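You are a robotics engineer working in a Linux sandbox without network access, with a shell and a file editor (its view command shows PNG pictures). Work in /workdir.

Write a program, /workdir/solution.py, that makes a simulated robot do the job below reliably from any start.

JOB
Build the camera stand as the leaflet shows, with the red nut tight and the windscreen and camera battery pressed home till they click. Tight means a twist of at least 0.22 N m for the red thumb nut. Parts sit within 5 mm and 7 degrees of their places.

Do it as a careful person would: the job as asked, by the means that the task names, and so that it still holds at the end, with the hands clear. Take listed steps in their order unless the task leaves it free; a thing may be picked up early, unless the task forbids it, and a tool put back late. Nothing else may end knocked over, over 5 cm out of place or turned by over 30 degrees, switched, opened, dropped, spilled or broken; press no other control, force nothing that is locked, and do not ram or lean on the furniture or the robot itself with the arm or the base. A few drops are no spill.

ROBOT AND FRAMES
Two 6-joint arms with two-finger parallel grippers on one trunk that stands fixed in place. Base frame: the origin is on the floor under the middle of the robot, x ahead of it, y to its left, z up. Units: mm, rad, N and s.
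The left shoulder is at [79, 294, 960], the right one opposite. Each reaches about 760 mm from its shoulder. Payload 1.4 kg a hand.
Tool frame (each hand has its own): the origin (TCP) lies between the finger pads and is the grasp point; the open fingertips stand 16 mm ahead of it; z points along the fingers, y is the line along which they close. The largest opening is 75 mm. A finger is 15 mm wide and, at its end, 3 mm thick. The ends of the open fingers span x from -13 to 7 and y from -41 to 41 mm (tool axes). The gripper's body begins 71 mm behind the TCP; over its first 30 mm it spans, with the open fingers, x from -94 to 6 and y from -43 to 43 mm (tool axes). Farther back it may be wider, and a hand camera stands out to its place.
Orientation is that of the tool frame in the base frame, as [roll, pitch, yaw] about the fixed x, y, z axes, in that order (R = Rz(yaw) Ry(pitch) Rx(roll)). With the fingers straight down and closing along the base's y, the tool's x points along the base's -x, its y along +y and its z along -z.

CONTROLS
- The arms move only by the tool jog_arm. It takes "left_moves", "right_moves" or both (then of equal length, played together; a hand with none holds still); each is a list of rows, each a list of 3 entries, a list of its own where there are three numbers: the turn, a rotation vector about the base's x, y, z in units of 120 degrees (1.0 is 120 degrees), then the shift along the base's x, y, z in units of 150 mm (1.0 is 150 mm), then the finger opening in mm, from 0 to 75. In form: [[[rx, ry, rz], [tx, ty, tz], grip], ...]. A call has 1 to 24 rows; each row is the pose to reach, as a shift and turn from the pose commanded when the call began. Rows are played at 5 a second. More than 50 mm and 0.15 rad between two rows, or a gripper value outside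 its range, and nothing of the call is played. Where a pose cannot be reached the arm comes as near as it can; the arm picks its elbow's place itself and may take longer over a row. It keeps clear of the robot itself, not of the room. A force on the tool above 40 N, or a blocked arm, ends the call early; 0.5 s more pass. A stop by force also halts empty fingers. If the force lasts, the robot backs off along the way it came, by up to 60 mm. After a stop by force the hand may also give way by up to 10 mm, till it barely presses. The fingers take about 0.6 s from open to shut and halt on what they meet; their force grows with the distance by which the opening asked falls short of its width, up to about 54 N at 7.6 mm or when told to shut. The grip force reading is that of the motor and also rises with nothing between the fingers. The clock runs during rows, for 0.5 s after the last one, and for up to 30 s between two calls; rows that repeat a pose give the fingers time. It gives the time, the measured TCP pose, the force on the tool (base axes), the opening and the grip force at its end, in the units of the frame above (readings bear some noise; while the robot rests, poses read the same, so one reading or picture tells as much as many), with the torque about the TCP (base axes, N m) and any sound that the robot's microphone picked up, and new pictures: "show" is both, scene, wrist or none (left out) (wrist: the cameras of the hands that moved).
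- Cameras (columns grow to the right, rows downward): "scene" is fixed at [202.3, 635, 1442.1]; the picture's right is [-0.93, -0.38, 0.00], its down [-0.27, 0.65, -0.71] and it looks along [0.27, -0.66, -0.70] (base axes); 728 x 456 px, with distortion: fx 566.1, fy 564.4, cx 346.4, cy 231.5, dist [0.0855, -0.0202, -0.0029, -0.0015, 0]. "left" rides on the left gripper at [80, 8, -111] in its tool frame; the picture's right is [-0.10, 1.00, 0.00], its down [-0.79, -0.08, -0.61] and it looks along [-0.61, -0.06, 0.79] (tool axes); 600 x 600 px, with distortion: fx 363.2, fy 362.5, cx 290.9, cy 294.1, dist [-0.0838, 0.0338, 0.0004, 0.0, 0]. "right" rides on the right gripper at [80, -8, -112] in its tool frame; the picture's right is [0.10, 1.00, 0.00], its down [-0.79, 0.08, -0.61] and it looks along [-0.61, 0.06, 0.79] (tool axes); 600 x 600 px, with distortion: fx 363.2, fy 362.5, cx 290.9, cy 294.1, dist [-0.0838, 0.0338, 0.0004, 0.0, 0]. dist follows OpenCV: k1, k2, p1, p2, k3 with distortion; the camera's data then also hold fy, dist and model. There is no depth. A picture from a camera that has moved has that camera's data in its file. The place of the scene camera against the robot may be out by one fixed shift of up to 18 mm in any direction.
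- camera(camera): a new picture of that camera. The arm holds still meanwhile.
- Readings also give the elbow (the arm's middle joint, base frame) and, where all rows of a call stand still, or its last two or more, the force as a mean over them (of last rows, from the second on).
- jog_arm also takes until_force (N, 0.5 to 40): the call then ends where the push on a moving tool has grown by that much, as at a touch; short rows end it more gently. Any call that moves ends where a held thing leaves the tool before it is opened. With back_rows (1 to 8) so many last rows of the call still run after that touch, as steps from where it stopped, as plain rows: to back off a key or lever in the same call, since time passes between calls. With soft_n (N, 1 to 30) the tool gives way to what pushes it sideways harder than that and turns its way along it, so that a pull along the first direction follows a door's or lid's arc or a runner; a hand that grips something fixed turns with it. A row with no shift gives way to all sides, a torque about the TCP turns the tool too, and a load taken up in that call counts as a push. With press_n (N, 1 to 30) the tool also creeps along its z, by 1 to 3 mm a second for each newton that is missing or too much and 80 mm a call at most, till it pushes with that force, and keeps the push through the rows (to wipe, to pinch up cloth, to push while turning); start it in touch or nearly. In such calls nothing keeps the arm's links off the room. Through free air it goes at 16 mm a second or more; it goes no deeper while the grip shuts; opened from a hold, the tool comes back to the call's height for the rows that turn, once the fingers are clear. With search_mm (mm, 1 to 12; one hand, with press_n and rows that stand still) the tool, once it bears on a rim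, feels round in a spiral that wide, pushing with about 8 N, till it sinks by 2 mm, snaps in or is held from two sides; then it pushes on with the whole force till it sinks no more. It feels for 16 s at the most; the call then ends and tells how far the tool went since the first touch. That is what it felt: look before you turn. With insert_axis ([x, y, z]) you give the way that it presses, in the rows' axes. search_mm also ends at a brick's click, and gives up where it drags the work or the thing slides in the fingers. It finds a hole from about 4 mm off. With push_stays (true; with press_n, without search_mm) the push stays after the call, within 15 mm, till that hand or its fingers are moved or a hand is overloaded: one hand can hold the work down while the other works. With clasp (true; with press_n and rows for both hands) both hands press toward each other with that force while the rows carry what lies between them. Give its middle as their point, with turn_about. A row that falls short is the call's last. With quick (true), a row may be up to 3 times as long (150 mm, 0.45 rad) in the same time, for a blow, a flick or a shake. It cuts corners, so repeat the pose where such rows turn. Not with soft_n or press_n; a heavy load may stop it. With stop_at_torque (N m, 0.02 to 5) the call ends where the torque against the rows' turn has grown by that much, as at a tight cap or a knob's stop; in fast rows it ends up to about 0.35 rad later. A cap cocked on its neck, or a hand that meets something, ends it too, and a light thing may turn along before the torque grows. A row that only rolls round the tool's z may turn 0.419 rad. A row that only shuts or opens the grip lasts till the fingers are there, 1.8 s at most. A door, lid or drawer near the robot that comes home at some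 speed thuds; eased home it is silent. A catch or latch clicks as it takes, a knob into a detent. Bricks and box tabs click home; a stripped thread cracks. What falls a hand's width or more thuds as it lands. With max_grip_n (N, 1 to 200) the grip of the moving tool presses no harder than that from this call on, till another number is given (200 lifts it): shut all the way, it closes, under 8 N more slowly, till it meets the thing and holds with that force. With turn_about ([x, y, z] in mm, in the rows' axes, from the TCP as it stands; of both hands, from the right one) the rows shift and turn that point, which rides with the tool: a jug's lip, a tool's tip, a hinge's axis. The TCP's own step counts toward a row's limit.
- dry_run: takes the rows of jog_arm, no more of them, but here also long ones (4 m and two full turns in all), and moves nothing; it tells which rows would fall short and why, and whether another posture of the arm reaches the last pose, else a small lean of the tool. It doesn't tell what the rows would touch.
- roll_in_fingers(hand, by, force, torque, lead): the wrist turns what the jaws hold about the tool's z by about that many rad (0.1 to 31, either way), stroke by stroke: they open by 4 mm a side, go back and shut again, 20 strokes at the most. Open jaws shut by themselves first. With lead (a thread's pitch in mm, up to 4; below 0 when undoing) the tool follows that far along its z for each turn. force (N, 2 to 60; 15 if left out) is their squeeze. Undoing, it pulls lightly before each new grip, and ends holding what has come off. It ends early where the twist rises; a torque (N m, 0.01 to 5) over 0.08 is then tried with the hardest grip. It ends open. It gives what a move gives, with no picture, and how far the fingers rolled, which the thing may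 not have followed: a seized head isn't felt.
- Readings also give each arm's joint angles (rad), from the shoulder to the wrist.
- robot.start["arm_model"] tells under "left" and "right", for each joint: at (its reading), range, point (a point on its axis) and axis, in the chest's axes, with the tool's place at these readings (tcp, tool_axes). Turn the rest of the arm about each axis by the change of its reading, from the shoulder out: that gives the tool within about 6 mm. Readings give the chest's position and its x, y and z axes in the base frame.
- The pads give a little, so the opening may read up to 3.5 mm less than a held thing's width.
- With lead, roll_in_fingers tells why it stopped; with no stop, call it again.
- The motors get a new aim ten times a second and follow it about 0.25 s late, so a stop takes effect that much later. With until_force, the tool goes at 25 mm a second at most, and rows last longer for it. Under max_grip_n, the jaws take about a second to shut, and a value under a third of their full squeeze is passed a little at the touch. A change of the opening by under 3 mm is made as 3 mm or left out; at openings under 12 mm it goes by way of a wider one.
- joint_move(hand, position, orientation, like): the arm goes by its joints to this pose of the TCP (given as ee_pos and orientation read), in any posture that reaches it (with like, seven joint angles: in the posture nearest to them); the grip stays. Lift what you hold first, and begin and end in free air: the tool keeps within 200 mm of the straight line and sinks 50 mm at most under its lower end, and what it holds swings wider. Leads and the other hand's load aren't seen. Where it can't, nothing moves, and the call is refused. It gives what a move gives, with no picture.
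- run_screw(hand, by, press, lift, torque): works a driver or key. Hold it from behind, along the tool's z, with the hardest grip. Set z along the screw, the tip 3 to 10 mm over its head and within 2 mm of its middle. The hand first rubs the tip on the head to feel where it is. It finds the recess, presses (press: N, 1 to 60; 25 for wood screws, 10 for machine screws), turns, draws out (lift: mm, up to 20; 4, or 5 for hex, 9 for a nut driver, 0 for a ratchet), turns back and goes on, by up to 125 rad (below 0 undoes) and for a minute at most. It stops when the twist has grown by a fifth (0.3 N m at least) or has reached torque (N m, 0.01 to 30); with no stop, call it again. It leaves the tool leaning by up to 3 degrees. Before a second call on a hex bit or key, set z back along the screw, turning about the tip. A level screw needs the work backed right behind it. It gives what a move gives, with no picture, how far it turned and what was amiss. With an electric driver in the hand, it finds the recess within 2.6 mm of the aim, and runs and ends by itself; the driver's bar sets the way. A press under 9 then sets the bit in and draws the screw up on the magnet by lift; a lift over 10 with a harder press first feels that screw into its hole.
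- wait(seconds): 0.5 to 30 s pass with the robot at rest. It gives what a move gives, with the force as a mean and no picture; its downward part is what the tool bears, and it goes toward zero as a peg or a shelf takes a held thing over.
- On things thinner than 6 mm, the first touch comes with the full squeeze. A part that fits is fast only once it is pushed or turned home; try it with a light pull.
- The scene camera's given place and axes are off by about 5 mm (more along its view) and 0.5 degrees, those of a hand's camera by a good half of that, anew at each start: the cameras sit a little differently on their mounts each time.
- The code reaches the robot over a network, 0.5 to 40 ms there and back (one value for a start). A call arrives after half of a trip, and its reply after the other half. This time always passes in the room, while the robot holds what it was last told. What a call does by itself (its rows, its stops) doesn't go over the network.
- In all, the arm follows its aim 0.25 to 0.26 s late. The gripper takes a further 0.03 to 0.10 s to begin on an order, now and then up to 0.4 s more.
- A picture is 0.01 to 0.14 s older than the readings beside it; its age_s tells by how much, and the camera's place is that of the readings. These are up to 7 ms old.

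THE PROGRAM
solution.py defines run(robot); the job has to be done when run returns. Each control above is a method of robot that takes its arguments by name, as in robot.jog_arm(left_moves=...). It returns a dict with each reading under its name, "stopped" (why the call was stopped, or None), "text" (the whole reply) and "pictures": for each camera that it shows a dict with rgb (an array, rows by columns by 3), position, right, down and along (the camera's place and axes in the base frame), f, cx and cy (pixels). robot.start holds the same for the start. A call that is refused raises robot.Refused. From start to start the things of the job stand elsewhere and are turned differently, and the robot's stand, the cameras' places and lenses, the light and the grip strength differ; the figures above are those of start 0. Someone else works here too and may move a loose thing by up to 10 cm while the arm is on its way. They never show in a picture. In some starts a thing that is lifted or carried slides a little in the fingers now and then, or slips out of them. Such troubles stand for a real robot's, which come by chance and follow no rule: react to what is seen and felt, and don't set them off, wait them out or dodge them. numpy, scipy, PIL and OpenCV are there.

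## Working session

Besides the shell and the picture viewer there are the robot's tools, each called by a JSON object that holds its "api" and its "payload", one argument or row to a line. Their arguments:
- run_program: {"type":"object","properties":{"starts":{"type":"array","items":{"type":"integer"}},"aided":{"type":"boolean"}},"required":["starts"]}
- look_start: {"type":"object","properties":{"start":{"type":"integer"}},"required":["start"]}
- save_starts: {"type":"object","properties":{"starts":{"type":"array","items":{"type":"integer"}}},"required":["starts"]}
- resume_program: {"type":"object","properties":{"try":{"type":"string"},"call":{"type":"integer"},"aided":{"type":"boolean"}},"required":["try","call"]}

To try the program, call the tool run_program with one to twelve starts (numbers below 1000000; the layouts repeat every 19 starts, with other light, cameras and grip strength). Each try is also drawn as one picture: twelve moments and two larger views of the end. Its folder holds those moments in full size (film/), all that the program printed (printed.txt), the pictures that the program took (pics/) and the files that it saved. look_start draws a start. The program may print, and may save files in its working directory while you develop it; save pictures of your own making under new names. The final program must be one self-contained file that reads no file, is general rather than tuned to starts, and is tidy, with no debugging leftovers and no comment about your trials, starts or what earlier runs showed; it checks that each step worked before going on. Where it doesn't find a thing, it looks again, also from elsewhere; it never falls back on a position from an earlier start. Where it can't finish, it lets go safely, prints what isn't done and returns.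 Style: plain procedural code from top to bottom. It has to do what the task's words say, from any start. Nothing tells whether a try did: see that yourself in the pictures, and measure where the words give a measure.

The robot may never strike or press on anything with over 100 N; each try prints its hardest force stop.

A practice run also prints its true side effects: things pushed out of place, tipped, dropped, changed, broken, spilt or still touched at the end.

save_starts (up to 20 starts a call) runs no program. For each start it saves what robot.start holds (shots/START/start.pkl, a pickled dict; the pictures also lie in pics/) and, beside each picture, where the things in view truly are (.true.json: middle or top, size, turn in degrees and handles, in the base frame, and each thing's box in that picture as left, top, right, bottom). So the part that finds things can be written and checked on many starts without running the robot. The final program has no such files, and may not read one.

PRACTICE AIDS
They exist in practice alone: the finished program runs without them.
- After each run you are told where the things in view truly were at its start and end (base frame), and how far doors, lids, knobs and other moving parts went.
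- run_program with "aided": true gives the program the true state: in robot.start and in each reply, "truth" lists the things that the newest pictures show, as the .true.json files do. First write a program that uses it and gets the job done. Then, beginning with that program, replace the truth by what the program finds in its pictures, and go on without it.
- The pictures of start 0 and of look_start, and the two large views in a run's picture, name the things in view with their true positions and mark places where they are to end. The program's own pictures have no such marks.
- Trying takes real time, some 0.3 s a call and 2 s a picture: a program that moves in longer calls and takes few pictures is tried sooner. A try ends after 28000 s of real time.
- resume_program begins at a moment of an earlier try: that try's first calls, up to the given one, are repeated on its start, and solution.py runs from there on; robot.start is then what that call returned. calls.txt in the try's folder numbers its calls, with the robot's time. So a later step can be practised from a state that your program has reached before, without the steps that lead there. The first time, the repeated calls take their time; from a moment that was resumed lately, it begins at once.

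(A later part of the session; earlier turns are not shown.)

```bash
cd /workdir && cat src/g_looking.py src/h_finding.py
```

```text
# ---------------------------------------------------------------- looking

GAZE = unit(np.array([0, -0.33, 1.0]))
BOARD_POINTS = np.array([p for p in level_grid(BOARD, 15, 0).reshape(-1, 3) if not within(PLATE, p, 15)])


def body_pose(V, b):
    return V.tool @ b.pose if b.hand else b.pose


def robot_bodies(job, V):
    """The grippers and links as bodies that may hide things."""
    found = []
    for hand in job.hands.values():
        own = V.hand == hand.name
        (fingers, pose), (links, back) = arm_solids(hand, bare=own)
        found += [body(fingers, np.eye(4), hand.name)] if own else [body(fingers, pose), body(links, back)]
    return found


def things_as_seen(job, views, skip=()):
    own = {V.hand for V in views}
    return [b if b.hand in own else body(b.shape, place_of(job, b)) for name, b in job.things.items()
            if name in PARTS and name not in skip]


def snap(job, hand):
    return view(job.robot.camera(camera=hand.name)["pictures"][hand.name], hand.name)


def fit_kit(V, others, sigmas, start=np.zeros(6)):
    trial, kit = copy(V), body(KIT, np.eye(4))
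    settle([trial], [kit], sigmas, others, start)
    trial.share, trial.seen, trial.met = kit.share, kit.seen, kit.met
    return trial


def look(job, hand, V=None):
    """Takes a picture and finds from the kit's edges where it was taken from."""
    V = V or snap(job, hand)
    expect(hand, V)
    V.robot, others = robot_bodies(job, V), things_as_seen(job, [V])
    best = fit_kit(V, others, (6, 5, 4, 3, 2, 1.5, 1, 1))
    if best.share < 0.72 and best.seen > 80:
        unsure, wide, chance = copy(hand), copy(V), np.random.default_rng(0)
        unsure.doubt = hand.doubt + np.diag(np.r_[np.zeros(18), np.full(6, 0.012 ** 2)])
        expect(unsure, wide)
        for _ in range(14):
            trial = fit_kit(wide, others, (14, 10, 7, 5, 3, 2, 1.5, 1, 1), chance.multivariate_normal(np.zeros(6), wide.doubt))
            if trial.share > best.share + 0.1 and trial.seen > 0.7 * best.seen:
                best, hand.doubt = trial, unsure.doubt if trial.share > 0.55 else hand.doubt
            if best.share > 0.72:
                break
    V.share = best.share
    if best.share > 0.55:
        learn(hand, best)
        V = best
    board = BOARD_POINTS[in_sight(V, BOARD_POINTS, [(b.shape, body_pose(V, b), 3) for b in V.robot + others])]
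    if len(board) > 40 or hand.white is None:
        hand.white = np.median(sample(V.rgb, pixels(V, board)) if len(board) else V.rgb.reshape(-1, 3), 0)
    V.white = hand.white
    return V


def viewpoint(job, hand, points, distances, cost=None, skip=(), keep_off=()):
    """A tool pose from which the hand's camera sees the points.

    The cost rates the directions toward the camera; the arm keeps off the given solids as well as it can.
    """
    target = points.mean(0)
    heading, rise, span, roll = (a.ravel() for a in np.meshgrid(
        np.radians(np.arange(0, 360, 15)), np.radians([12, 25, 40, 55, 70]), distances, np.radians(np.arange(0, 360, 30))))
    back = np.c_[np.cos(rise) * np.cos(heading), np.cos(rise) * np.sin(heading), np.sin(rise)]
    level = unit(np.cross(Z, back))
    right = np.cos(roll)[:, None] * level + np.sin(roll)[:, None] * np.cross(back, level)
    lenses = np.tile(np.eye(4), (len(back), 1, 1))
    lenses[:, :3, :3] = np.stack([right, np.cross(right, back), -back], 2) @ np.array([X, np.cross(GAZE, X), GAZE])
    lenses[:, :3, 3] = target + span[:, None] * back
    poses = lenses @ inv(hand.mount)
    q = postures_for(hand, poses)
    costs = (0.15 * np.linalg.norm(q - posture(hand), axis=1) + 3 * np.maximum(0, 0.35 - leeway(q))
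             + 0.004 * np.abs(span - distances[0]) + (0 if cost is None else cost(back)))
    for T in hand.shunned:
        costs += 2.5 * alike(poses, T, 80, 25)
    order = np.argsort(costs)
    order = order[leeway(q[order]) > 0.1]
    solids, screens = obstacles(job, hand), obstacles(job, hand, (*skip, "unknown"))
    best = np.inf, None
    for batch in np.array_split(order, len(order) // 60 + 1):
        if not len(batch) or costs[batch[0]] > best[0]:
            break
        spare = clearance(hand, q[batch], keep_off, WIDEST)
        fits = (spare > -2) & (clearance(hand, q[batch], solids, WIDEST, load_skin(job, hand)) > 20)
        for k, crowding in zip(batch[fits], np.maximum(0, 20 - spare[fits])):
            covered = np.any([hidden(S, carry(inv(T), points), carry(inv(T), lenses[k, :3, 3]), 0) for S, T in screens], 0)
            best = min(best, (costs[k] + 3 * covered.mean() + 0.05 * crowding, poses[k]), key=lambda choice: choice[0])
    if best[1] is None:
        raise Trouble(f"the {hand.name} camera finds no place to look from")
    return best[1]


def from_above(back):
    return 3 * (1 - back[:, 2])


def aslant(back):
    return 3 * np.abs(back[:, 2] - 0.65)


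def look_at(job, points, distances, cost, skip=()):
    """Looks at points with the hand on their side of the table."""
    hand = job.hands["left" if carry(kit_pose(job.hands["left"]), points.mean(0))[1] > 0 else "right"]
    park(job, job.hands[OTHER[hand.name]])
    travel(job, hand, viewpoint(job, hand, points, distances, cost, skip), WIDEST)
    return look(job, hand)


def greenness(V):
    r, g, b = V.rgb.transpose(2, 0, 1)
    return np.clip((g - np.maximum(r, b)) / (g + 15), 0, 0.25)


def fit_plate(job, hand, V):
    """Finds the kit from the plate's green patch in this view, and learns the arm's errors from it."""
    V.tool, V.mount = tool_pose(hand), hand.mount
    green = greenness(V)
    outlines = cv2.findContours((green > 0.11).astype(np.uint8), cv2.RETR_EXTERNAL, cv2.CHAIN_APPROX_NONE)[0]
    patch = shape([*KIT.pieces[:1], painted(box(*PLATE, 0, PLATE_TOP), None, 1000)])
    for outline in sorted(outlines, key=cv2.contourArea, reverse=True)[:2]:
        middle, sides, angle = cv2.minAreaRect(on_level(V, outline[:, 0], PLATE_TOP)[:, :2].astype(np.float32))
        if not (85 < min(sides) < 140 and 150 < max(sides) < 220):
            continue
        heading = (angle + (90 if sides[0] > sides[1] else 0) + 90) % 180 - 90
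        trial = copy(hand)
        trial.kit = kit_pose(hand) @ frame((*middle, 0)) @ spin(Z, heading) @ frame((-np.mean(GREEN[:2]), 0, 0))
        rough = copy(V)
        rough.tone = cv2.merge([200 * green] * 3)
        expect(trial, rough)
        settle([rough], [body(patch, np.eye(4))], (20, 15, 10, 6, 4, 3, 2, 1.5),
               [body(gripper(hand.width, True), np.eye(4), hand.name)])
        learn(trial, rough)
        job.hands[hand.name] = trial
        fitted = look(job, trial, V)
        if fitted.share > 0.6:
            return fitted
        job.hands[hand.name] = hand
    return None


def find_kit(job, name):
    """Lets one hand look over the table till it has the plate well in view."""
    for x, y in ((0, 0), (0, 0), (0, 130), (0, -130), (-90, 0), (90, 0), (0, 250), (0, -250)):
        hand = job.hands[name]
        patch = carry(frame((x - 20, y, PLATE_TOP)), square(50, 80, 0))
        travel(job, hand, viewpoint(job, hand, patch, (400, 450), from_above), WIDEST)
        V = snap(job, hand)
        fit_mount(hand, V)
        V = fit_plate(job, hand, V)
        if V:
            return V
    raise Trouble("the stand plate is not to be found")


# ---------------------------------------------------------------- finding the parts

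WORK_AREA = (-200, 225, -480, 480)
LOOKOUTS = ((130, -100), (130, 130), (-110, 0), (-110, 200), (-120, -200), (40, 300), (40, -300), (-100, 380),
            (-100, -380), (170, -330))
LOW_THINGS = solid([box(-330, 330, -450, 450, 0, 70)])
HUES = {"red": (-6, 20), "orange": (-53, 15), "yellow": (-78, 13), "blue": (138, 25)}
PAST_THE_EDGE = box(-600, -186, -900, 900, -60, TABLE_TOP)
PLAIN = {"silver": 75, "white": 151}  # These are told from what lies round them, within so many pixels.
RESTING, HINTED = (3, 3, 2, 5, 5, 8), (1.5, 1.5, 2, 2, 2, 3)


def colour_map(V, colour):
    """From 1 where the picture has this colour to -1 where it has not."""
    if colour not in V.maps:
        r, g, b = np.log((V.rgb + 4) / (V.white + 4).astype(np.float32)).transpose(2, 0, 1)
        strength, light = np.hypot(r - g, b - g), np.maximum(np.maximum(r, g), b)
        if colour in HUES:
            hue, width = HUES[colour]
            value = np.minimum((strength - 0.33) / 0.1, (width - np.abs(np.degrees(np.arctan2(b - g, r - g)) - hue)) / 6)
        elif colour == "dark":
            value = np.minimum((-0.45 - light) / 0.15, (0.3 - strength) / 0.08)
        elif colour == "light":
            value = np.maximum((light + 0.6) / 0.12, (strength - 0.17) / 0.06)
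        else:
            plate = region(V, KIT.pieces[2]) > 0
            usual = cv2.medianBlur(np.clip(80 * light * ~plate + 160, 0, 255).astype(np.uint8), PLAIN[colour])
            odd = light - (usual - 160.0) / 80
            odd = np.maximum(np.abs(odd) if colour == "silver" else odd,
                             cv2.medianBlur(np.uint8(100 * np.minimum(strength, 2)), 75) / 300)
            value = np.minimum((np.where(plate, (light + 0.95) / 3, odd) - 0.1) / 0.06, (0.25 - strength) / 0.08)
        V.maps[colour] = np.clip(value, -1, 1).astype(np.float32)
    return V.maps[colour]


def outline(V, piece, pose):
    """The outline of a convex piece in the picture, or None."""
    corners = np.vstack([piece["low"], piece["high"]]) if "low" in piece else piece["edges"][:, 0]
    points = carry(inv(lens_pose(V)) @ pose, corners)
    points = points[points[:, 2] > 20]
    return cv2.convexHull(np.round(project(V, points)).astype(np.int32)) if len(points) > 2 else None


def region(V, piece):
    """1 where the picture shows a large fixed piece, else 0."""
    edge = np.concatenate([np.linspace(a, b, 12) for a, b in piece["edges"][:, :2]])
    image, polygon = np.zeros(V.rgb.shape[:2], np.float32), outline(V, dict(edges=edge[:, None]), np.eye(4))
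    return image if polygon is None else cv2.fillConvexPoly(image, polygon, 1)


def unexplained(V, colour, others):
    """1 where the picture may show a part of this colour, 0 where something known stands."""
    mask = np.ones(V.rgb.shape[:2], np.float32)
    if colour not in HUES:
        plate = region(V, KIT.pieces[2])
        mask = (1 - region(V, PAST_THE_EDGE)) * (1 - region(V, LEAFLET.pieces[0])) * (1 - plate)
        mask = np.maximum(mask, cv2.erode(plate, np.ones((3, 3))) if colour in PLAIN else region(V, KIT.pieces[0]))
    known = [(p, np.eye(4)) for p in KIT.pieces[3:]]
    for piece, pose in known + [(p, body_pose(V, b)) for b in V.robot + others for p in b.shape.pieces]:
        polygon = outline(V, piece, pose) if "planes" in piece else None
        if polygon is not None:
            cv2.fillConvexPoly(mask, polygon, 0)
    return cv2.erode(mask, np.ones((5, 5)))


def figure(V, S, pose):
    """The part as the view would show it: 1 for its colour, 2 for its patch; and where that cut-out lies."""
    eye = carry(inv(pose), lens_pose(V)[:3, 3])
    polygons = [(outline(V, p, pose), 1 if "planes" in p else 2) for p in S.pieces if p.get("colour") == S.colour
                or p.get("colour") == S.patch and (unit(eye - p["edges"][:, 0]) * p["edges"][:, 2]).sum(1).max() > 0.15]
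    if any(polygon is None for polygon, _ in polygons):
        return None, None
    x, y, width, height = cv2.boundingRect(np.vstack([polygon for polygon, _ in polygons]))
    if max(width, height) > 900:
        return None, None
    drawing = np.zeros((height, width), np.uint8)
    for polygon, value in polygons:
        cv2.fillConvexPoly(drawing, polygon - (x, y), value)
    return drawing, np.array([x, y])


def cut_out(image, corner, shape_):
    return cv2.warpAffine(image, np.c_[np.eye(2), -corner], shape_[::-1], flags=cv2.INTER_NEAREST)


def colour_match(V, S, pose, mask):
    """For the part's body and its patch, the area in mm2 that has the right colour less the rest; and the whole area."""
    drawing, corner = figure(V, S, pose)
    if drawing is None:
        return 0.0, 0.0, 0.0
    weight = cut_out(mask, corner, drawing.shape) * (np.linalg.norm(
        carry(pose, S.middle) - lens_pose(V)[:3, 3]) / V.lens[0, 0]) ** 2
    return *((cut_out(colour_map(V, colour), corner, drawing.shape) * weight)[drawing == value].sum()
             for value, colour in ((1, S.colour), (2, S.patch))), weight[drawing > 0].sum()


def seeds(S, views, masks):
    """The places with most of the part's colour, each with the view that shows it best."""
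    grid = level_grid(WORK_AREA, 5, carry(S.rests[0], S.core)[2])
    flat = grid.reshape(-1, 3)
    maps = [(sample(cv2.GaussianBlur((colour_map(V, S.colour) + 0.7) * mask, (0, 0), 9), pixels(V, flat))
             * in_sight(V, flat, [])).reshape(grid.shape[:2]) for V, mask in zip(views, masks)]
    total = np.sum(maps, 0) * ~within(TRAY_AREA, grid, -10) * np.where(grid[..., 0] > BOARD[1], 0.6, 1)
    for _ in range(5):
        k = np.unravel_index(total.argmax(), total.shape)
        if total[k] < 0.25:
            return
        total[np.linalg.norm(grid - grid[k], axis=2) < 45] = 0
        yield grid[k], int(np.argmax([m[k] / np.linalg.norm(lens_pose(V)[:3, 3] - grid[k]) ** 0.3
                                      for m, V in zip(maps, views)]))


def guesses(S, V, mask, seed):
    """For each side that the part can lie on, the ways in which its outline best covers its colour near a seed."""
    evidence, level, spot, kept = colour_map(V, S.colour) * mask, float(ground(seed)), pixels(V, seed), []
    patch = np.maximum(evidence, colour_map(V, S.patch) * mask * 0.5)
    for rest in S.rests:
        found = []
        for yaw in range(0, 360, 10):
            pose = spin(Z, yaw) @ rest
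            core = carry(pose, S.core)
            drawing, corner = figure(V, S, frame(on_level(V, spot, level + core[2])[0] - core) @ pose)
            if drawing is None:
                continue
            pad = max(drawing.shape) * 2 // 3
            window = np.add(drawing.shape, 2 * pad).tolist()
            match = sum(cv2.matchTemplate(cut_out(image, corner - pad, window), np.float32(drawing == value), cv2.TM_CCORR)
                        for value, image in ((1, evidence), (2, patch)) if (drawing == value).any())
            _, score, _, shift = cv2.minMaxLoc(match)
            there = on_level(V, spot + shift - pad, level + core[2])[0]
            found.append((score, frame(there - core + (ground(there) - level) * Z) @ pose))
        best = []
        for score, pose in sorted(found, key=lambda f: -f[0]):
            if len(best) < 4 and all(differ(S, pose, T, 15, 35) for _, T in best):
                best.append((score, pose))
        kept += best
    return [pose for score, pose in kept if score > 0.4 * max(score for score, _ in kept)]


def nearest_turn(S, pose, aim):
    """Of the poses in which the part looks as in this one, the one turned most like aim."""
    best = max((pose @ T for T in S.turns), key=lambda T: np.trace(T[:3, :3].T @ aim[:3, :3]))
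    if S.round:
        D = best[:3, :3].T @ aim[:3, :3]
        best = best @ spin(Z, np.degrees(np.arctan2(D[1, 0] - D[0, 1], D[0, 0] + D[1, 1])))
    return best


def offset(S, pose, aim):
    """How many mm and degrees a part is from where it should be."""
    pose = nearest_turn(S, pose, aim)
    return np.linalg.norm(carry(pose, S.middle) - carry(aim, S.middle)), size(apart(pose, aim))[1]


def twins(S, pose):
    """The other poses in which the part's coloured body fills the same room."""
    found = [pose]
    for T in S.twins:
        if all(differ(S, pose @ T, other, 6, 25) for other in found) and carry(pose @ T, S.corners)[:, 2].min() > -15:
            found.append(pose @ T)
    return found[1:]


def jostled(S, pose, seed):
    """Some poses near to this one."""
    core = frame(carry(pose, S.core))
    steps = np.random.default_rng(seed).normal(size=(6, 6)) * [4, 4, 4, 0.1 + 0.08 * seed, 0.1 + 0.08 * seed, 0.2]
    return [nudge(core, step) @ inv(core) @ pose for step in steps]


def differ(S, A, B, mm, degrees):
    shift, angle = offset(S, A, B)
    return shift > mm or angle > degrees


def grounded(S, pose):
    """The pose, raised if need be till no corner lies under the ground."""
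    corners = carry(pose, S.corners)
    return raised(pose, np.clip((ground(corners, -3) - corners[:, 2]).max(), 0, 4))


def is_borne(S, pose, others):
    """Whether a part could stay at this pose: it rests on something and, unless upright in a hole, cuts into nothing."""
    points = carry(pose, S.skin)
    gaps = np.min([distance(F, points) for F in FIXTURES]
                  + [distance(b.shape, carry(inv(b.pose), points)) for b in others], 0)
    cuts = (points[:, 2] - ground(points, -3)).min() < -3 or gaps.min() < -3 and abs(pose[2, 2]) < 0.95
    feet = points[np.minimum(gaps, points[:, 2] - ground(points, 3)) < 3, :2].astype(np.float32)
    return not cuts and len(feet) > 0 and cv2.pointPolygonTest(cv2.convexHull(feet), carry(pose, S.core)[:2], True) > -6


def hollow_match(V, S, pose, others):
    """For a part that is open at the bottom only: from 1 if the end in view fits that to -1 if it does not."""
    facing = unit(carry(inv(pose), lens_pose(V)[:3, 3]) - S.middle)[2]
    end = np.vstack([ring(radius, 24, 2 * S.middle[2] * (facing > 0)) for radius in range(1, 11)])
    blockers = [(b.shape, body_pose(V, b), 1) for b in [*V.robot, *others, body(KIT, np.eye(4))]]
    clear = in_sight(V, carry(pose, end), blockers)
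    if abs(facing) < 0.45 or clear.mean() < 0.7:
        return 0
    light = np.log(sample(V.rgb, pixels(V, carry(pose, end[clear])))[:, 0] + 4)
    slope = np.c_[end[clear, :2], np.ones(len(light))]
    uneven = np.std(light - slope @ np.linalg.lstsq(slope, light, rcond=None)[0])
    return -np.sign(facing) * np.clip(2 * np.log(uneven / 0.105 + 1e-3), -1, 1)


def rate(S, pose, views, masks, others, spread=RESTING):
    """Fits a guess to the views that show it and tells how well it agrees with them."""
    used = [k for k, V in enumerate(views) if in_sight(V, carry(pose, S.skin[::20]), [
        (b.shape, body_pose(V, b), 0) for b in V.robot]).mean() > 0.3]
    b = body(S, pose, spread=spread)
    b.score, b.share, b.match, b.patch, b.area, b.seen, b.borne = -np.inf, 0, 0, 0, 0, 0, False
    if used:
        settle([copy(views[k]) for k in used], [b], (4, 3, 3, 2, 1.5, 1, 1), [body(KIT, np.eye(4)), *others])
        match, b.patch, b.area = np.sum([colour_match(views[k], S, b.pose, masks[k]) for k in used], 0)
        usual = max(np.abs(T[2, :3] - b.pose[2, :3]).max() < 0.5 for T in [S.rests[0] @ T for T in S.turns] + [np.eye(4)])
        b.match, b.pose = (match + b.patch) / max(b.area, 1), grounded(S, b.pose)
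        b.borne = is_borne(S, b.pose, others)
        b.score = (b.met - 0.38 * b.seen + match / (40 if S.colour in PLAIN else 12) + b.patch / 12
                   + (10 + 0.02 * b.seen) * (int(usual) + 2 * int(b.borne)))
    return b


def plausible(b):
    if distance(LEAFLET, carry(b.pose, b.shape.middle)[None])[0] < -3:
        return False
    if b.shape.colour in PLAIN:
        return (b.patch >= 0 and (b.area > 300 or b.spread == HINTED)
                and (b.seen > 50 and b.share > 0.68 if b.borne else b.seen > 150 and b.share > 0.85))
    return b.seen > 30 and any(b.share > share and b.match > match for share, match in ((0.55, 0.25), (0.72, -0.3), (0.88, -0.6)))


def search(job, name, views, hints=()):
    """All the ways in which the views allow the part to lie, the best first."""
    S, others = PARTS[name], things_as_seen(job, [], (name,))
    masks = [unexplained(V, S.colour, others) for V in views]

    def rated(poses, spread=RESTING):
        return sorted((rate(S, pose, views, masks, others, spread) for pose in poses), key=lambda b: -b.score)

    def improved(b):
        for again in range(3):
            if b.share > 0.4 and (b.share < 0.75 or not b.borne):
                b = max(b, *rated(jostled(S, b.pose, again)), key=lambda b: b.score)
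        return b

    found = rated(hints, HINTED)
    found += map(improved, found[:1])
    for seed, k in seeds(S, views, masks):
        if any(plausible(b) and b.share > 0.72 and b.borne for b in found):
            break
        first = rated(guesses(S, views[k], masks[k], seed))
        for b in map(improved, first[:3]):
            found += [b, *rated(twins(S, b.pose))]
        found += first[3:]
    found = sorted(filter(plausible, found), key=lambda b: -b.score)
    return [b for k, b in enumerate(found) if all(differ(S, b.pose, o.pose, 6, 25) for o in found[:k])]


def holder_poses(S):
    return [frame(S.holder[:3]) @ T for T in about_z(4 if len(S.turns) == 1 else 1)] if S.holder else []


def adopt(job, name, found):
    """Enters a part at its likeliest pose, along with the rival poses."""
    S, best = PARTS[name], found[0]
    job.things[name] = body(S, best.pose)
    job.things[name].rivals = ([(0, best.pose @ T) for T in flat_turns(2 * S.middle[2])[::2]] if S.hollow else
                               [(b.score, b.pose) for b in found])


def hunt(job, name, views=()):
    """Looks for a part where it was last seen and then all over the table, and makes sure from a second side."""
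    if name in job.things:
        forget(job, name)
    S, views, hints, spots = PARTS[name], list(views), holder_poses(PARTS[name]), [np.r_[spot, 50] for spot in LOOKOUTS]
    if name in job.lost:
        last = carry(job.lost[name], S.middle)
        hints += [job.lost[name], raised(job.lost[name], ground(last) - carry(job.lost[name], S.corners)[:, 2].min())]
        spots = [np.r_[last[:2], min(last[2], 50)], *sorted(spots, key=lambda spot: np.linalg.norm(spot - last))]
        if is_due(job, name) and np.linalg.norm((last - carry(seat_of(job, name), S.middle))[:2]) < 40:
            hints += [raised(seat_of(job, name), height) @ spin(axis, lean) for height in np.arange(0, S.rim + 4, 5)
                      for axis, lean in ((X, 0), (X, 8), (X, -8), (Y, 8), (Y, -8))]
            spots.insert(0, carry(seat_of(job, name), S.middle))
    for spot in spots:
        job.things["unknown"] = body(LOW_THINGS, np.eye(4))
        try:
            views.append(look_at(job, square(20, 20, spot[2], spot), (300, 350, 400, 250),
                                 from_above if spot[2] <= 50 else aslant))
            found = search(job, name, views, hints)
            if found:
                adopt(job, name, found)
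                sight = unit(lens_pose(views[-1])[:3, 3] - carry(found[0].pose, S.middle))
                views.append(look_at(job, carry(found[0].pose, S.skin[::40]), (250, 300, 350),
                                     lambda back: aslant(back) + 3 * np.abs(back @ sight - 0.75), (name,)))
                found = search(job, name, views, [b.pose for b in found[:3]] + hints)
                if found:
                    return adopt(job, name, found)
        except Trouble as trouble:
            print(f"while looking for the {name}: {trouble}")
        finally:
            del job.things["unknown"]
        job.things.pop(name, None)
    raise Trouble(f"the {name} is not to be found")
```

```bash
cd /workdir && cat src/i_grasps.py src/j_handling.py
```

```text
# ---------------------------------------------------------------- choosing grasps

FINGERTIP, APPROACH, REGRASP, FREE_LIFT = 15.7, 45.0, 3.0, 30.0

# The least leeway in the joints (rad) and room (mm) for a grasp that is planned, and for one that is already made.
PLANNED, MADE = (0.07, 3.5), (0.02, 2.0)


def backed(T, length):
    return T @ frame((0, 0, -length))


def opened(width, by=15):
    return min(width + by, WIDEST)


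def grasps_of(S):
    """The tool poses, in the part's frame, in which the fingers hold the part and touch it nowhere else."""
    if not hasattr(S, "grasps"):
        rows = []
        for point, axis, width, cost in S.grips:
            across = np.roll(axis, 1)
            middle = frame(point, np.c_[np.cross(axis, across), axis, across])
            shut, wide = gripper(width + 1), gripper(opened(width))
            for angle, flip, (beyond, extra) in product(range(0, 360, 15), (0, 180), ((13, 0), (8, 0.2), (3, 0.7))):
                T = backed(middle @ spin(Y, angle) @ spin(Z, flip), FINGERTIP - beyond)
                points = carry(inv(T), S.skin[::2])
                if distance(shut, points).min() > 0 and distance(wide, np.vstack([points, points + 20 * Z])).min() > 2.5:
                    rows.append((T, width, cost + extra))
        S.grasps = grasp_list(*zip(*rows))
    return S.grasps


def grasp_list(poses, widths, costs, limits=PLANNED):
    return SimpleNamespace(poses=np.array(poses), widths=np.array(widths, float), costs=np.array(costs, float),
                           limits=limits)


def tire_of(S, grasp):
    """Makes a grasp dearer each time that it is used, so that the hands never go round in circles."""
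    grasps = grasps_of(S)
    grasps.costs += 1.5 * np.any([alike(grasps.poses, T @ grasp, 12, 10) for T in S.turns], 0)


def lowest(tools):
    return (tools[:, 2, :3] @ OUTERMOST.T).min(1) + tools[:, 2, 3]


def tool_costs(hand, tools, widths, lift, solids, by=15, limits=PLANNED):
    """What it costs to come to these tool poses from behind and to rise from them; inf where it cannot be done."""
    costs = np.full(len(tools), np.inf)
    i = np.flatnonzero((tools[:, 2, 2] < 0.5) & (lowest(tools) > TABLE_TOP))
    postures = [postures_for(hand, T) for T in (tools[i], backed(tools[i], APPROACH), raised(tools[i], lift))]
    margin = np.min([leeway(q) for q in postures], 0)
    postures.append((2 * postures[0] + postures[1]) / 3)
    for width in set(widths[i[margin > limits[0]]]):
        k = np.flatnonzero((margin > limits[0]) & (widths[i] == width))
        if solids is None:
            free = room(spread_over(tools[i[k]], gripper(opened(width, by)).corners), [])
        else:
            free = np.min([clearance(hand, q[k], solids, opened(width, by)) for q in postures], 0)
        costs[i[k]] = np.where(free > limits[1], np.interp(margin[k], (0.07, 0.15, 0.3), (1.4, 0.45, 0))
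                               + 0.2 * np.maximum(0, 7 - free), np.inf)
    for T in hand.shunned:
        costs += 2.5 * alike(tools, T, 60, 22)
    return costs + 0.6 * np.maximum(0, 0.2 + SIDE[hand.name] * tools[:, 1, 2])


def access(hand, S, grasps, pose, lift, solids=None, by=15):
    """What each grasp costs with the part at this pose, and the turn of the part that suits it best."""
    turns = np.array(S.turns)
    tools = (pose @ turns[:, None] @ grasps.poses).reshape(-1, 4, 4)
    costs = tool_costs(hand, tools, np.tile(grasps.widths, len(turns)), lift, solids, by, grasps.limits)
    costs = costs.reshape(len(turns), -1)
    return costs.min(0), turns[costs.argmin(0)]


def is_due(job, name):
    """Whether all the parts that come before this one are in."""
    return job.done >= set(list(PARTS)[:list(PARTS).index(name)])


def seat_of(job, name):
    S = PARTS[name]
    return S.seat if S.base == "kit" else job.things[S.base].pose @ S.seat


def lift_for(job, name):
    """How far a part has to rise to be clear of its holder or its seat."""
    S, pose = PARTS[name], job.things[name].pose
    if S.holder and np.linalg.norm(carry(pose, S.middle)[:2] - S.holder[:2]) < 10 and abs(pose[2, 2]) > 0.9:
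        return S.holder[3] + 18
    if is_due(job, name) and offset(S, pose, seat_of(job, name))[0] < S.depth + 5:
        return S.depth + 18
    return FREE_LIFT


def free_spots(job, name, count):
    """Level spots on the plate or the board that are far from all else, the best first."""
    left, reach = job.hands["left"], min(PARTS[name].radius, 50) + 6
    spots = level_grid(BOARD, 10, 0).reshape(-1, 3)
    spots[:, 2] = ground(spots)
    spots = spots[within(PLATE, spots, -reach) | (within(BOARD, spots, -reach) & ~within(PLATE, spots, reach))]
    free = room(spots[:, None] + np.outer([15, 60, 120, 170], Z), obstacles(job, left, (name,), False), 110, False)
    out_of_the_way = np.linalg.norm(carry(kit_pose(left), spots)[:, :2] - (370, 0), axis=1)
    score, found = np.where(free > reach + 12, free - 0.25 * out_of_the_way, -np.inf), []
    while len(found) < count and score.max() > -np.inf:
        found.append(spots[score.argmax()])
        score[np.linalg.norm(spots - found[-1], axis=1) < 440 / count] = -np.inf
    return found


def resting_poses(job, name, rests, count=4):
    """Poses in which the part lies on level ground at a free spot."""
    poses = [frame(spot) @ T @ rest for spot in free_spots(job, name, count) for rest in rests for T in about_z(12)]
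    points = spread_over(np.reshape(poses, (-1, 4, 4)), PARTS[name].skin[::8])
    free = room(points, obstacles(job, job.hands["left"], (name,), False), floor=False)
    sunk = (ground(points, 3) - points[..., 2]).max(1)
    return [pose for pose, fits in zip(poses, (free > 10) & (sunk < 1)) if fits]


def meeting_poses(job, S):
    """Poses over the table in which a part might be passed from hand to hand."""
    chance, count = np.random.default_rng(0), 40000
    poses = np.tile(np.eye(4), (count, 1, 1))
    poses[:, :3, :3] = Rotation.random(count, chance).as_matrix()
    poses[:, :3, 3] = chance.uniform((-155, -240, 60), (-70, 240, 220), (count, 3)) - kit_pose(job.hands["left"])[1, 3] * Y
    return poses @ frame(-S.middle)


def hand_gaps(giver, width, takers):
    """The gap between one gripper that holds a part and the other as it comes to each of these grasps."""
    gaps = np.zeros(len(takers.poses))
    for taker_width in set(takers.widths):
        k = takers.widths == taker_width
        poses = np.concatenate([inv(giver) @ backed(takers.poses[k], length) for length in (0, 20)])
        first, second = opened(width, 10), opened(taker_width, 12)
        gaps[k] = np.minimum(room(spread_over(poses, gripper_skin(second)[::3]), [(gripper(first), np.eye(4))], 25, False),
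                             room(spread_over(inv(poses), gripper_skin(first)[::3]), [(gripper(second), np.eye(4))], 25, False)
                             ).reshape(2, -1).min(0)
    return gaps


def varied(grasps, costs, count):
    """The cheapest grasps that are not much like each other."""
    costs, chosen = costs.copy(), []
    while len(chosen) < count and costs.min() < np.inf:
        chosen.append(costs.argmin())
        costs[alike(grasps.poses, grasps.poses[chosen[-1]], 7, 18)] = np.inf
    return chosen


def meeting_costs(hand, meetings, grasp):
    costs, way = np.full(len(meetings), np.inf), meetings[:, :3, :3] @ grasp[:3, 2]
    i = np.flatnonzero((way[:, 0] > -0.6) & (way[:, 1] * SIDE[hand.name] < 0.3) & (way[:, 2] < 0.5))
    tools = meetings[i] @ grasp
    margin = leeway(postures_for(hand, tools))
    i, tools, margin = i[margin > 0.08], tools[margin > 0.08], margin[margin > 0.08]
    margin = np.minimum(margin, leeway(postures_for(hand, backed(tools, APPROACH))))
    costs[i] = np.where((margin > 0.08) & (lowest(tools) > 20), 3 * np.maximum(0, 0.3 - margin), np.inf)
    return costs


def handovers(job, S, giver, held, chosen, grasps, values):
    """Ways to pass a part on from the chosen grasps, each a cost, both grasps and the meeting pose."""
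    taker = job.hands[OTHER[giver.name]]
    turns = S.turns[::max(1, len(S.turns) // 4)]
    good = varied(grasps, values + grasps.costs, 100 // len(turns))
    if not good or not chosen:
        return []
    takers = grasp_list([T @ grasps.poses[k] for k in good for T in turns], np.repeat(grasps.widths[good], len(turns)),
                        np.repeat((values + grasps.costs)[good], len(turns)))
    meetings, ways = meeting_poses(job, S), []
    taking = np.array([meeting_costs(taker, meetings, T) for T in takers.poses])
    for k in chosen:
        giving = meeting_costs(giver, meetings, held.poses[k]) + 0.002 * meetings[:, 2, 3]
        i = np.flatnonzero(giving < np.inf)
        gaps = hand_gaps(held.poses[k], held.widths[k], takers)
        costs = taking[:, i] + giving[i] + np.where(gaps > 5, takers.costs + 0.1 * np.maximum(0, 20 - gaps), np.inf)[:, None]
        ways += [(costs[j, m] + REGRASP, k, takers.poses[j], takers.widths[j], meetings[i[m]])
                 for j, m in np.argwhere(costs < min(costs.min(initial=99) + 1.5, 99))]
    return sorted(ways, key=lambda way: way[0])


def seating_costs(job, name, grasps):
    S = PARTS[name]
    return {hand.name: access(hand, S, grasps, raised(seat_of(job, name), S.slack), S.depth + 20 - S.slack,
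                              obstacles(job, hand, (name,), False), 8) for hand in job.hands.values()}


def with_regrasp(job, name, grasps, values, wanted):
    """What finishing costs from each grasp if the part may first be set down or handed over once more."""
    S, better = PARTS[name], {side: costs.copy() for side, costs in values.items()}
    for pose in resting_poses(job, name, S.rests[:S.firm]):
        costs = {side: access(hand, S, grasps, pose, FREE_LIFT)[0] for side, hand in job.hands.items()}
        onward = min((costs[side] + grasps.costs + values[side]).min() for side in HANDS) + REGRASP
        better = {side: np.minimum(better[side], costs[side] + onward) for side in HANDS}
    for side, hand in job.hands.items():
        for cost, k, *_ in handovers(job, S, hand, grasps, varied(grasps, wanted[side], 60), grasps, values[OTHER[side]]):
            better[side][k] = min(better[side][k], cost)
    return better


def slants(tools):
    """Changes to the tool poses, each with its cost, that a part lying free forgives: leans, swings and a shallow grip."""
    upward = tools[:, 2, :3]
    steps = [(np.tile(np.r_[0, 0, 0, np.radians(lean), 0, 0], (len(tools), 1)), 2) for lean in (6, -6)]
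    steps += [(np.c_[0 * upward, np.radians(swing) * upward], 2 + abs(swing) / 10) for swing in (10, -10, 20, -20)]
    steps += [(np.c_[upward * np.clip(ground(tools[:, :3, 3], 45) + 1.3 - lowest(tools), 0, 5.5)[:, None], 0 * upward], 3)]
    for step, cost in steps:
        changes = np.tile(np.eye(4), (len(tools), 1, 1))
        changes[:, :3, 3], changes[:, :3, :3] = step[:, :3], Rotation.from_rotvec(step[:, 3:]).as_matrix()
        yield changes, cost


def picking_costs(job, name, hand, grasps):
    """For each grasp: what picking the part up costs, its turn for that, and a slant that helps the hand to reach."""
    b, solids, lift = job.things[name], obstacles(job, hand, (name,), False), lift_for(job, name)
    turns = np.array(b.shape.turns)
    tools, widths = (b.pose @ turns[:, None] @ grasps.poses).reshape(-1, 4, 4), np.tile(grasps.widths, len(turns))
    costs, changes = tool_costs(hand, tools, widths, lift, solids), np.tile(np.eye(4), (len(tools), 1, 1))
    for change, extra in slants(tools) if lift == FREE_LIFT else ():
        i = np.flatnonzero(costs == np.inf)
        costs[i], changes[i] = tool_costs(hand, tools[i] @ change[i], widths[i], lift, solids) + extra, change[i]
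    costs = costs.reshape(len(turns), -1)
    best = costs.argmin(0)
    return costs.min(0) + grasps.costs, turns[best], changes.reshape(len(turns), -1, 4, 4)[best, np.arange(len(best))]


def choose_pick(job, name):
    """The hand, the grasp, its width and the slant with which to pick a part up."""
    b, S = job.things[name], PARTS[name]
    grasps = grasps_of(S)
    if S.round and abs(b.pose[2, 2]) < 0.9:
        b.pose = b.pose @ spin(Z, np.degrees(np.arctan2(b.pose[2, 1], b.pose[2, 0])))
    picks = {side: picking_costs(job, name, hand, grasps) for side, hand in job.hands.items()}
    first = {side: picks[side][0] for side in HANDS}
    values = {side: costs for side, (costs, _) in seating_costs(job, name, grasps).items()}
    for regrasps in range(3):
        side = min(HANDS, key=lambda side: (first[side] + values[side]).min())
        k = (first[side] + values[side]).argmin()
        if first[side][k] + values[side][k] < REGRASP * (regrasps + 1.5) or regrasps == 2:
            break
        values = with_regrasp(job, name, grasps, values, first)
    if first[side][k] + values[side][k] == np.inf:
        raise Trouble(f"no grasp leads the {name} to its place")
    b.pose = b.pose @ picks[side][1][k]
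    return job.hands[side], grasps.poses[k], grasps.widths[k], picks[side][2][k]


# ---------------------------------------------------------------- picking up, passing on and setting down

IN_HAND, SLID, OFFERED = (4, 0.5, 4, 1.5, 8, 1.5), (8, 1, 8, 3, 18, 3), (3, 3, 3, 2, 2, 2)
SEATED, SETTLING, STANDING = (0.4, 0.4, 1.5, 0.7, 0.7, 1.5), (1.5, 1.5, 6, 2.5, 3.5, 2.5), (0.4, 0.4, 1, 1, 1, 3)
COARSE, FINE = (10, 8, 6, 4, 3, 2, 1.5, 1, 1), (5, 4, 3, 2, 1.5, 1, 1, 0.8, 0.8)


def squashed(S, axis, ratio):
    """A soft shape pressed flatter along an axis."""
    A, S = np.eye(3) + (ratio - 1) * np.outer(axis, axis), copy(S)
    planes = np.c_[S.planes[:, :3] @ inv(A), S.planes[:, 3]]
    S.planes = planes / np.linalg.norm(planes[:, :3], axis=1, keepdims=True)
    S.P, S.tangent, S.N1, S.N2 = S.P @ A, unit(S.tangent @ A), unit(S.N1 @ inv(A)), unit(S.N2 @ inv(A))
    return S


def shape_now(job, b):
    hand = job.hands.get(b.hand)
    return squashed(b.shape, b.pose[1, :3], (hand.width + 0.5) / hand.held_width) if hand and b.shape.give else b.shape


def best_start(views, b, others, hints):
    """Puts a body where its edges fit best, of its own pose, the hints and poses within about twice its spread."""
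    steps = np.random.default_rng(0).normal(size=(15, 6)) * np.r_[b.spread[:3], np.radians(b.spread[3:])] * 1.8
    best = None
    for k, pose in enumerate([b.pose, *hints, *[nudge(b.pivot, step) @ inv(b.pivot) @ b.pose for step in steps]]):
        trial = body(b.shape, pose, b.hand, b.spread, b.pivot)
        settle([copy(V) for V in views], [trial], COARSE, others)
        trial.score = trial.met - 0.5 * trial.seen - 8 * (k > len(hints))
        best = trial if best is None or trial.score > best.score else best
        if best.share > 0.72 and k >= len(hints):
            break
    b.pose = best.pose


def observe(job, hands, spreads):
    """Looks with these hands' cameras and fits the named things, each within its spread, and the hands together."""
    views = [look(job, hand) for hand in hands]
    own = [V.hand for V in views]
    bodies = {}
    for name, spread in spreads.items():
        b = job.things[name]
        pose = place_of(job, b)
        bodies[name] = (body(shape_now(job, b), b.pose, b.hand, spread, np.eye(4)) if b.hand in own else
                        body(shape_now(job, b), pose, None, spread, pose if spread in (SEATED, SETTLING) else None))
    others = [body(KIT, np.eye(4)), *things_as_seen(job, views, spreads)]
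    for name, b in bodies.items():
        hints = [nearest_turn(b.shape, seat_of(job, name), b.pose)] if b.spread == SETTLING else []
        best_start(views, b, others + [o for o in bodies.values() if o is not b], hints)
    settle(views, list(bodies.values()), FINE, others)
    for name, b in bodies.items():
        b.hidden = b.seen <= 25
        b.good = b.share > 0.55 and not b.hidden
    if all(b.good or b.hidden for b in bodies.values()):
        for hand, V in zip(hands, views):
            learn(hand, V)
    for name, b in bodies.items():
        old = job.things[name]
        if b.good:
            pose = nearest_turn(b.shape, b.pose, old.pose if b.hand == old.hand else place_of(job, old))
            pose = grounded(b.shape, pose) if b.spread == RESTING else pose
            old.pose = pose if b.hand == old.hand else inv(tool_pose(job.hands[old.hand])) @ pose
    return views, bodies


def take(job, hand, name, grasp, width, slant=np.eye(4)):
    """Shuts the fingers on a part that lies about or that the other hand holds."""
    b = job.things[name]
    planned = place_of(job, b) @ grasp @ slant
    travel(job, hand, backed(planned, APPROACH), opened(width))
    spread = OFFERED if b.hand else RESTING if lift_for(job, name) == FREE_LIFT else STANDING
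    if not observe(job, [hand], {name: spread})[1][name].good:
        raise Trouble(f"the {name} is not where it was")
    pose = place_of(job, b) @ grasp @ slant
    if leeway(postures_for(hand, pose))[0] < 0.03:
        pose = frame(pose[:3, 3], planned[:3, :3])
    glide(job, hand, backed(pose, 20), hold=2)
    glide(job, hand, pose, 5, hold=2)
    miss = size(apart(tool_pose(hand), pose))[0]
    if miss > 6:
        raise Trouble(f"the {hand.name} hand met something on its way to the {name}")
    if miss > 1.5 or slant[:3, 3].any():
        glide(job, hand, raised(pose, -2.5 * slant[:3, 3].any()), 5)
    tire_of(b.shape, grasp)
    set_grip(job, hand, 0, max_grip_n=b.shape.squeeze if width > 6 else 200)
    if not max(width - 4 - b.shape.give, 1) < hand.width < width + 3:
        raise Trouble(f"the {hand.name} hand did not get hold of the {name}")
    giver = job.hands.get(b.hand)
    b.pose, b.hand = inv(grasp @ frame(slant[:3, 3])), hand.name
    hand.load, hand.held_width = name, width
    if giver:
        back_off(job, giver)


def back_off(job, hand):
    """Opens the fingers a little and draws them back."""
    hand.load = None
    set_grip(job, hand, opened(hand.held_width, 9), max_grip_n=200)
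    withdraw(job, hand, backed(tool_pose(hand), APPROACH), 8)


def let_go(job, hand):
    b = job.things[hand.load]
    b.pose, b.hand = place_of(job, b), None
    back_off(job, hand)


def check_hold(job, hand):
    """Finds how the part lies in the fingers."""
    if not any(observe(job, [hand], {hand.load: spread})[1][hand.load].good for spread in (IN_HAND, SLID)):
        raise Trouble(f"the {hand.load} does not show in the {hand.name} hand")


def weigh_rivals(job, name, views):
    """Lets these views speak for or against each of the ways in which a part might lie."""
    b, S, others = job.things[name], PARTS[name], things_as_seen(job, [], (name,))
    masks = [unexplained(V, S.colour, others) for V in views]
    fits = [rate(S, pose, views, masks, others) for _, pose in b.rivals]
    gains = [40 * hollow_match(views[0], S, fit.pose, others) if S.hollow else fit.score for fit in fits]
    b.rivals = sorted(((score + gain, pose) for (score, pose), gain in zip(b.rivals, gains)), key=lambda rival: -rival[0])
    b.pose = b.rivals[0][1]
    return any(plausible(fit) for fit in fits)


def make_sure(job, name):
    """Looks at a part from close by till it is clear which way round it lies."""
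    b, S, taken = job.things[name], PARTS[name], []
    while len(b.rivals) > 1 and b.rivals[0][0] - b.rivals[1][0] < 45 and len(taken) < 4:
        faces = np.array([pose[:3, :3] @ S.telltale for _, pose in b.rivals[:2]]).T
        V = look_at(job, carry(b.pose, S.skin[::40]), (170, 210, 260), lambda back: 4 * (
            1 - (back @ faces).max(1)) + sum(2 * (back @ old > 0.9) for old in taken), (name,))
        taken.append(unit(lens_pose(V)[:3, 3] - carry(b.pose, S.middle)))
        if not weigh_rivals(job, name, [V]):
            raise Trouble(f"the {name} is not where it was")
    b.rivals = []


def pick_up(job, name):
    make_sure(job, name)
    hand, grasp, width, slant = choose_pick(job, name)
    lift = lift_for(job, name)
    park(job, job.hands[OTHER[hand.name]])
    take(job, hand, name, grasp, width, slant)
    glide(job, hand, raised(tool_pose(hand), lift), 6)
    check_hold(job, hand)


def present_grasp(job, name):
    b = job.things[name]
    return grasp_list([inv(b.pose)], [job.hands[b.hand].held_width], [0], MADE)


def set_down(job, hand, pose):
    b = job.things[hand.load]
    travel(job, hand, raised(pose, 25) @ inv(b.pose))
    check_hold(job, hand)
    glide(job, hand, raised(pose, 8) @ inv(b.pose), hold=2)
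    glide(job, hand, raised(pose, -1) @ inv(b.pose), 3)
    let_go(job, hand)
    b.pose = pose


def hand_over(job, giver, grasp, width, meeting):
    name, taker = giver.load, job.hands[OTHER[giver.name]]
    park(job, taker)
    travel(job, giver, meeting @ inv(job.things[name].pose))
    check_hold(job, giver)
    take(job, taker, name, grasp, width)
    park(job, giver)
    check_hold(job, taker)


def meeting_is_free(job, name, grasp, width, meeting):
    """Whether both arms have room at a meeting."""
    b = job.things[name]
    giver, taker = job.hands[b.hand], job.hands[OTHER[b.hand]]
    given, taken = (np.concatenate([postures_for(hand, backed(T, length)) for length in (0, APPROACH)])
                    for hand, T in ((giver, meeting @ inv(b.pose)), (taker, meeting @ grasp)))
    return (clearance(giver, given, obstacles(job, giver, (name,), False), WIDEST, load_skin(job, giver)).min() > 20
            and clearance(taker, taken, obstacles(job, taker, (name,), False), WIDEST).min() > 20
            and clearance(taker, taken, arm_solids(giver, given[0])[1:], WIDEST).min() > 25
            and clearance(giver, given, arm_solids(taker, taken[0])[1:], WIDEST).min() > 25)


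def regrasp(job, name):
    """Sets the held part down or passes it to the other hand, whichever brings it nearer to its seat."""
    S, hand = PARTS[name], job.hands[job.things[name].hand]
    grasps, held, lying_about = grasps_of(S), present_grasp(job, name), resting_poses(job, name, S.rests[:S.firm])
    values = {side: costs for side, (costs, _) in seating_costs(job, name, grasps).items()}
    solids = {side: obstacles(job, job.hands[side], (name,), False) for side in HANDS}
    for _ in range(3):
        downs = []
        for pose in lying_about:
            (cost,), (turned,) = access(hand, S, held, pose, FREE_LIFT, solids[hand.name], 10)
            if cost < np.inf:
                onward = min((access(job.hands[side], S, grasps, pose, FREE_LIFT, solids[side])[0]
                              + grasps.costs + values[side]).min() for side in HANDS)
                downs.append((cost + REGRASP + onward, pose @ turned))
        cost, pose = min(downs, key=lambda down: down[0], default=(np.inf, None))
        for passing, _, grasp, width, meeting in handovers(job, S, hand, held, [0], grasps, values[OTHER[hand.name]])[:300]:
            if passing + 0.5 < cost and meeting_is_free(job, name, grasp, width, meeting):
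                return hand_over(job, hand, grasp, width, meeting)
        if cost < np.inf:
            return set_down(job, hand, pose)
        values = with_regrasp(job, name, grasps, values, {side: grasps.costs for side in HANDS})
    raise Trouble(f"no regrasp leads the {name} to its place")
```

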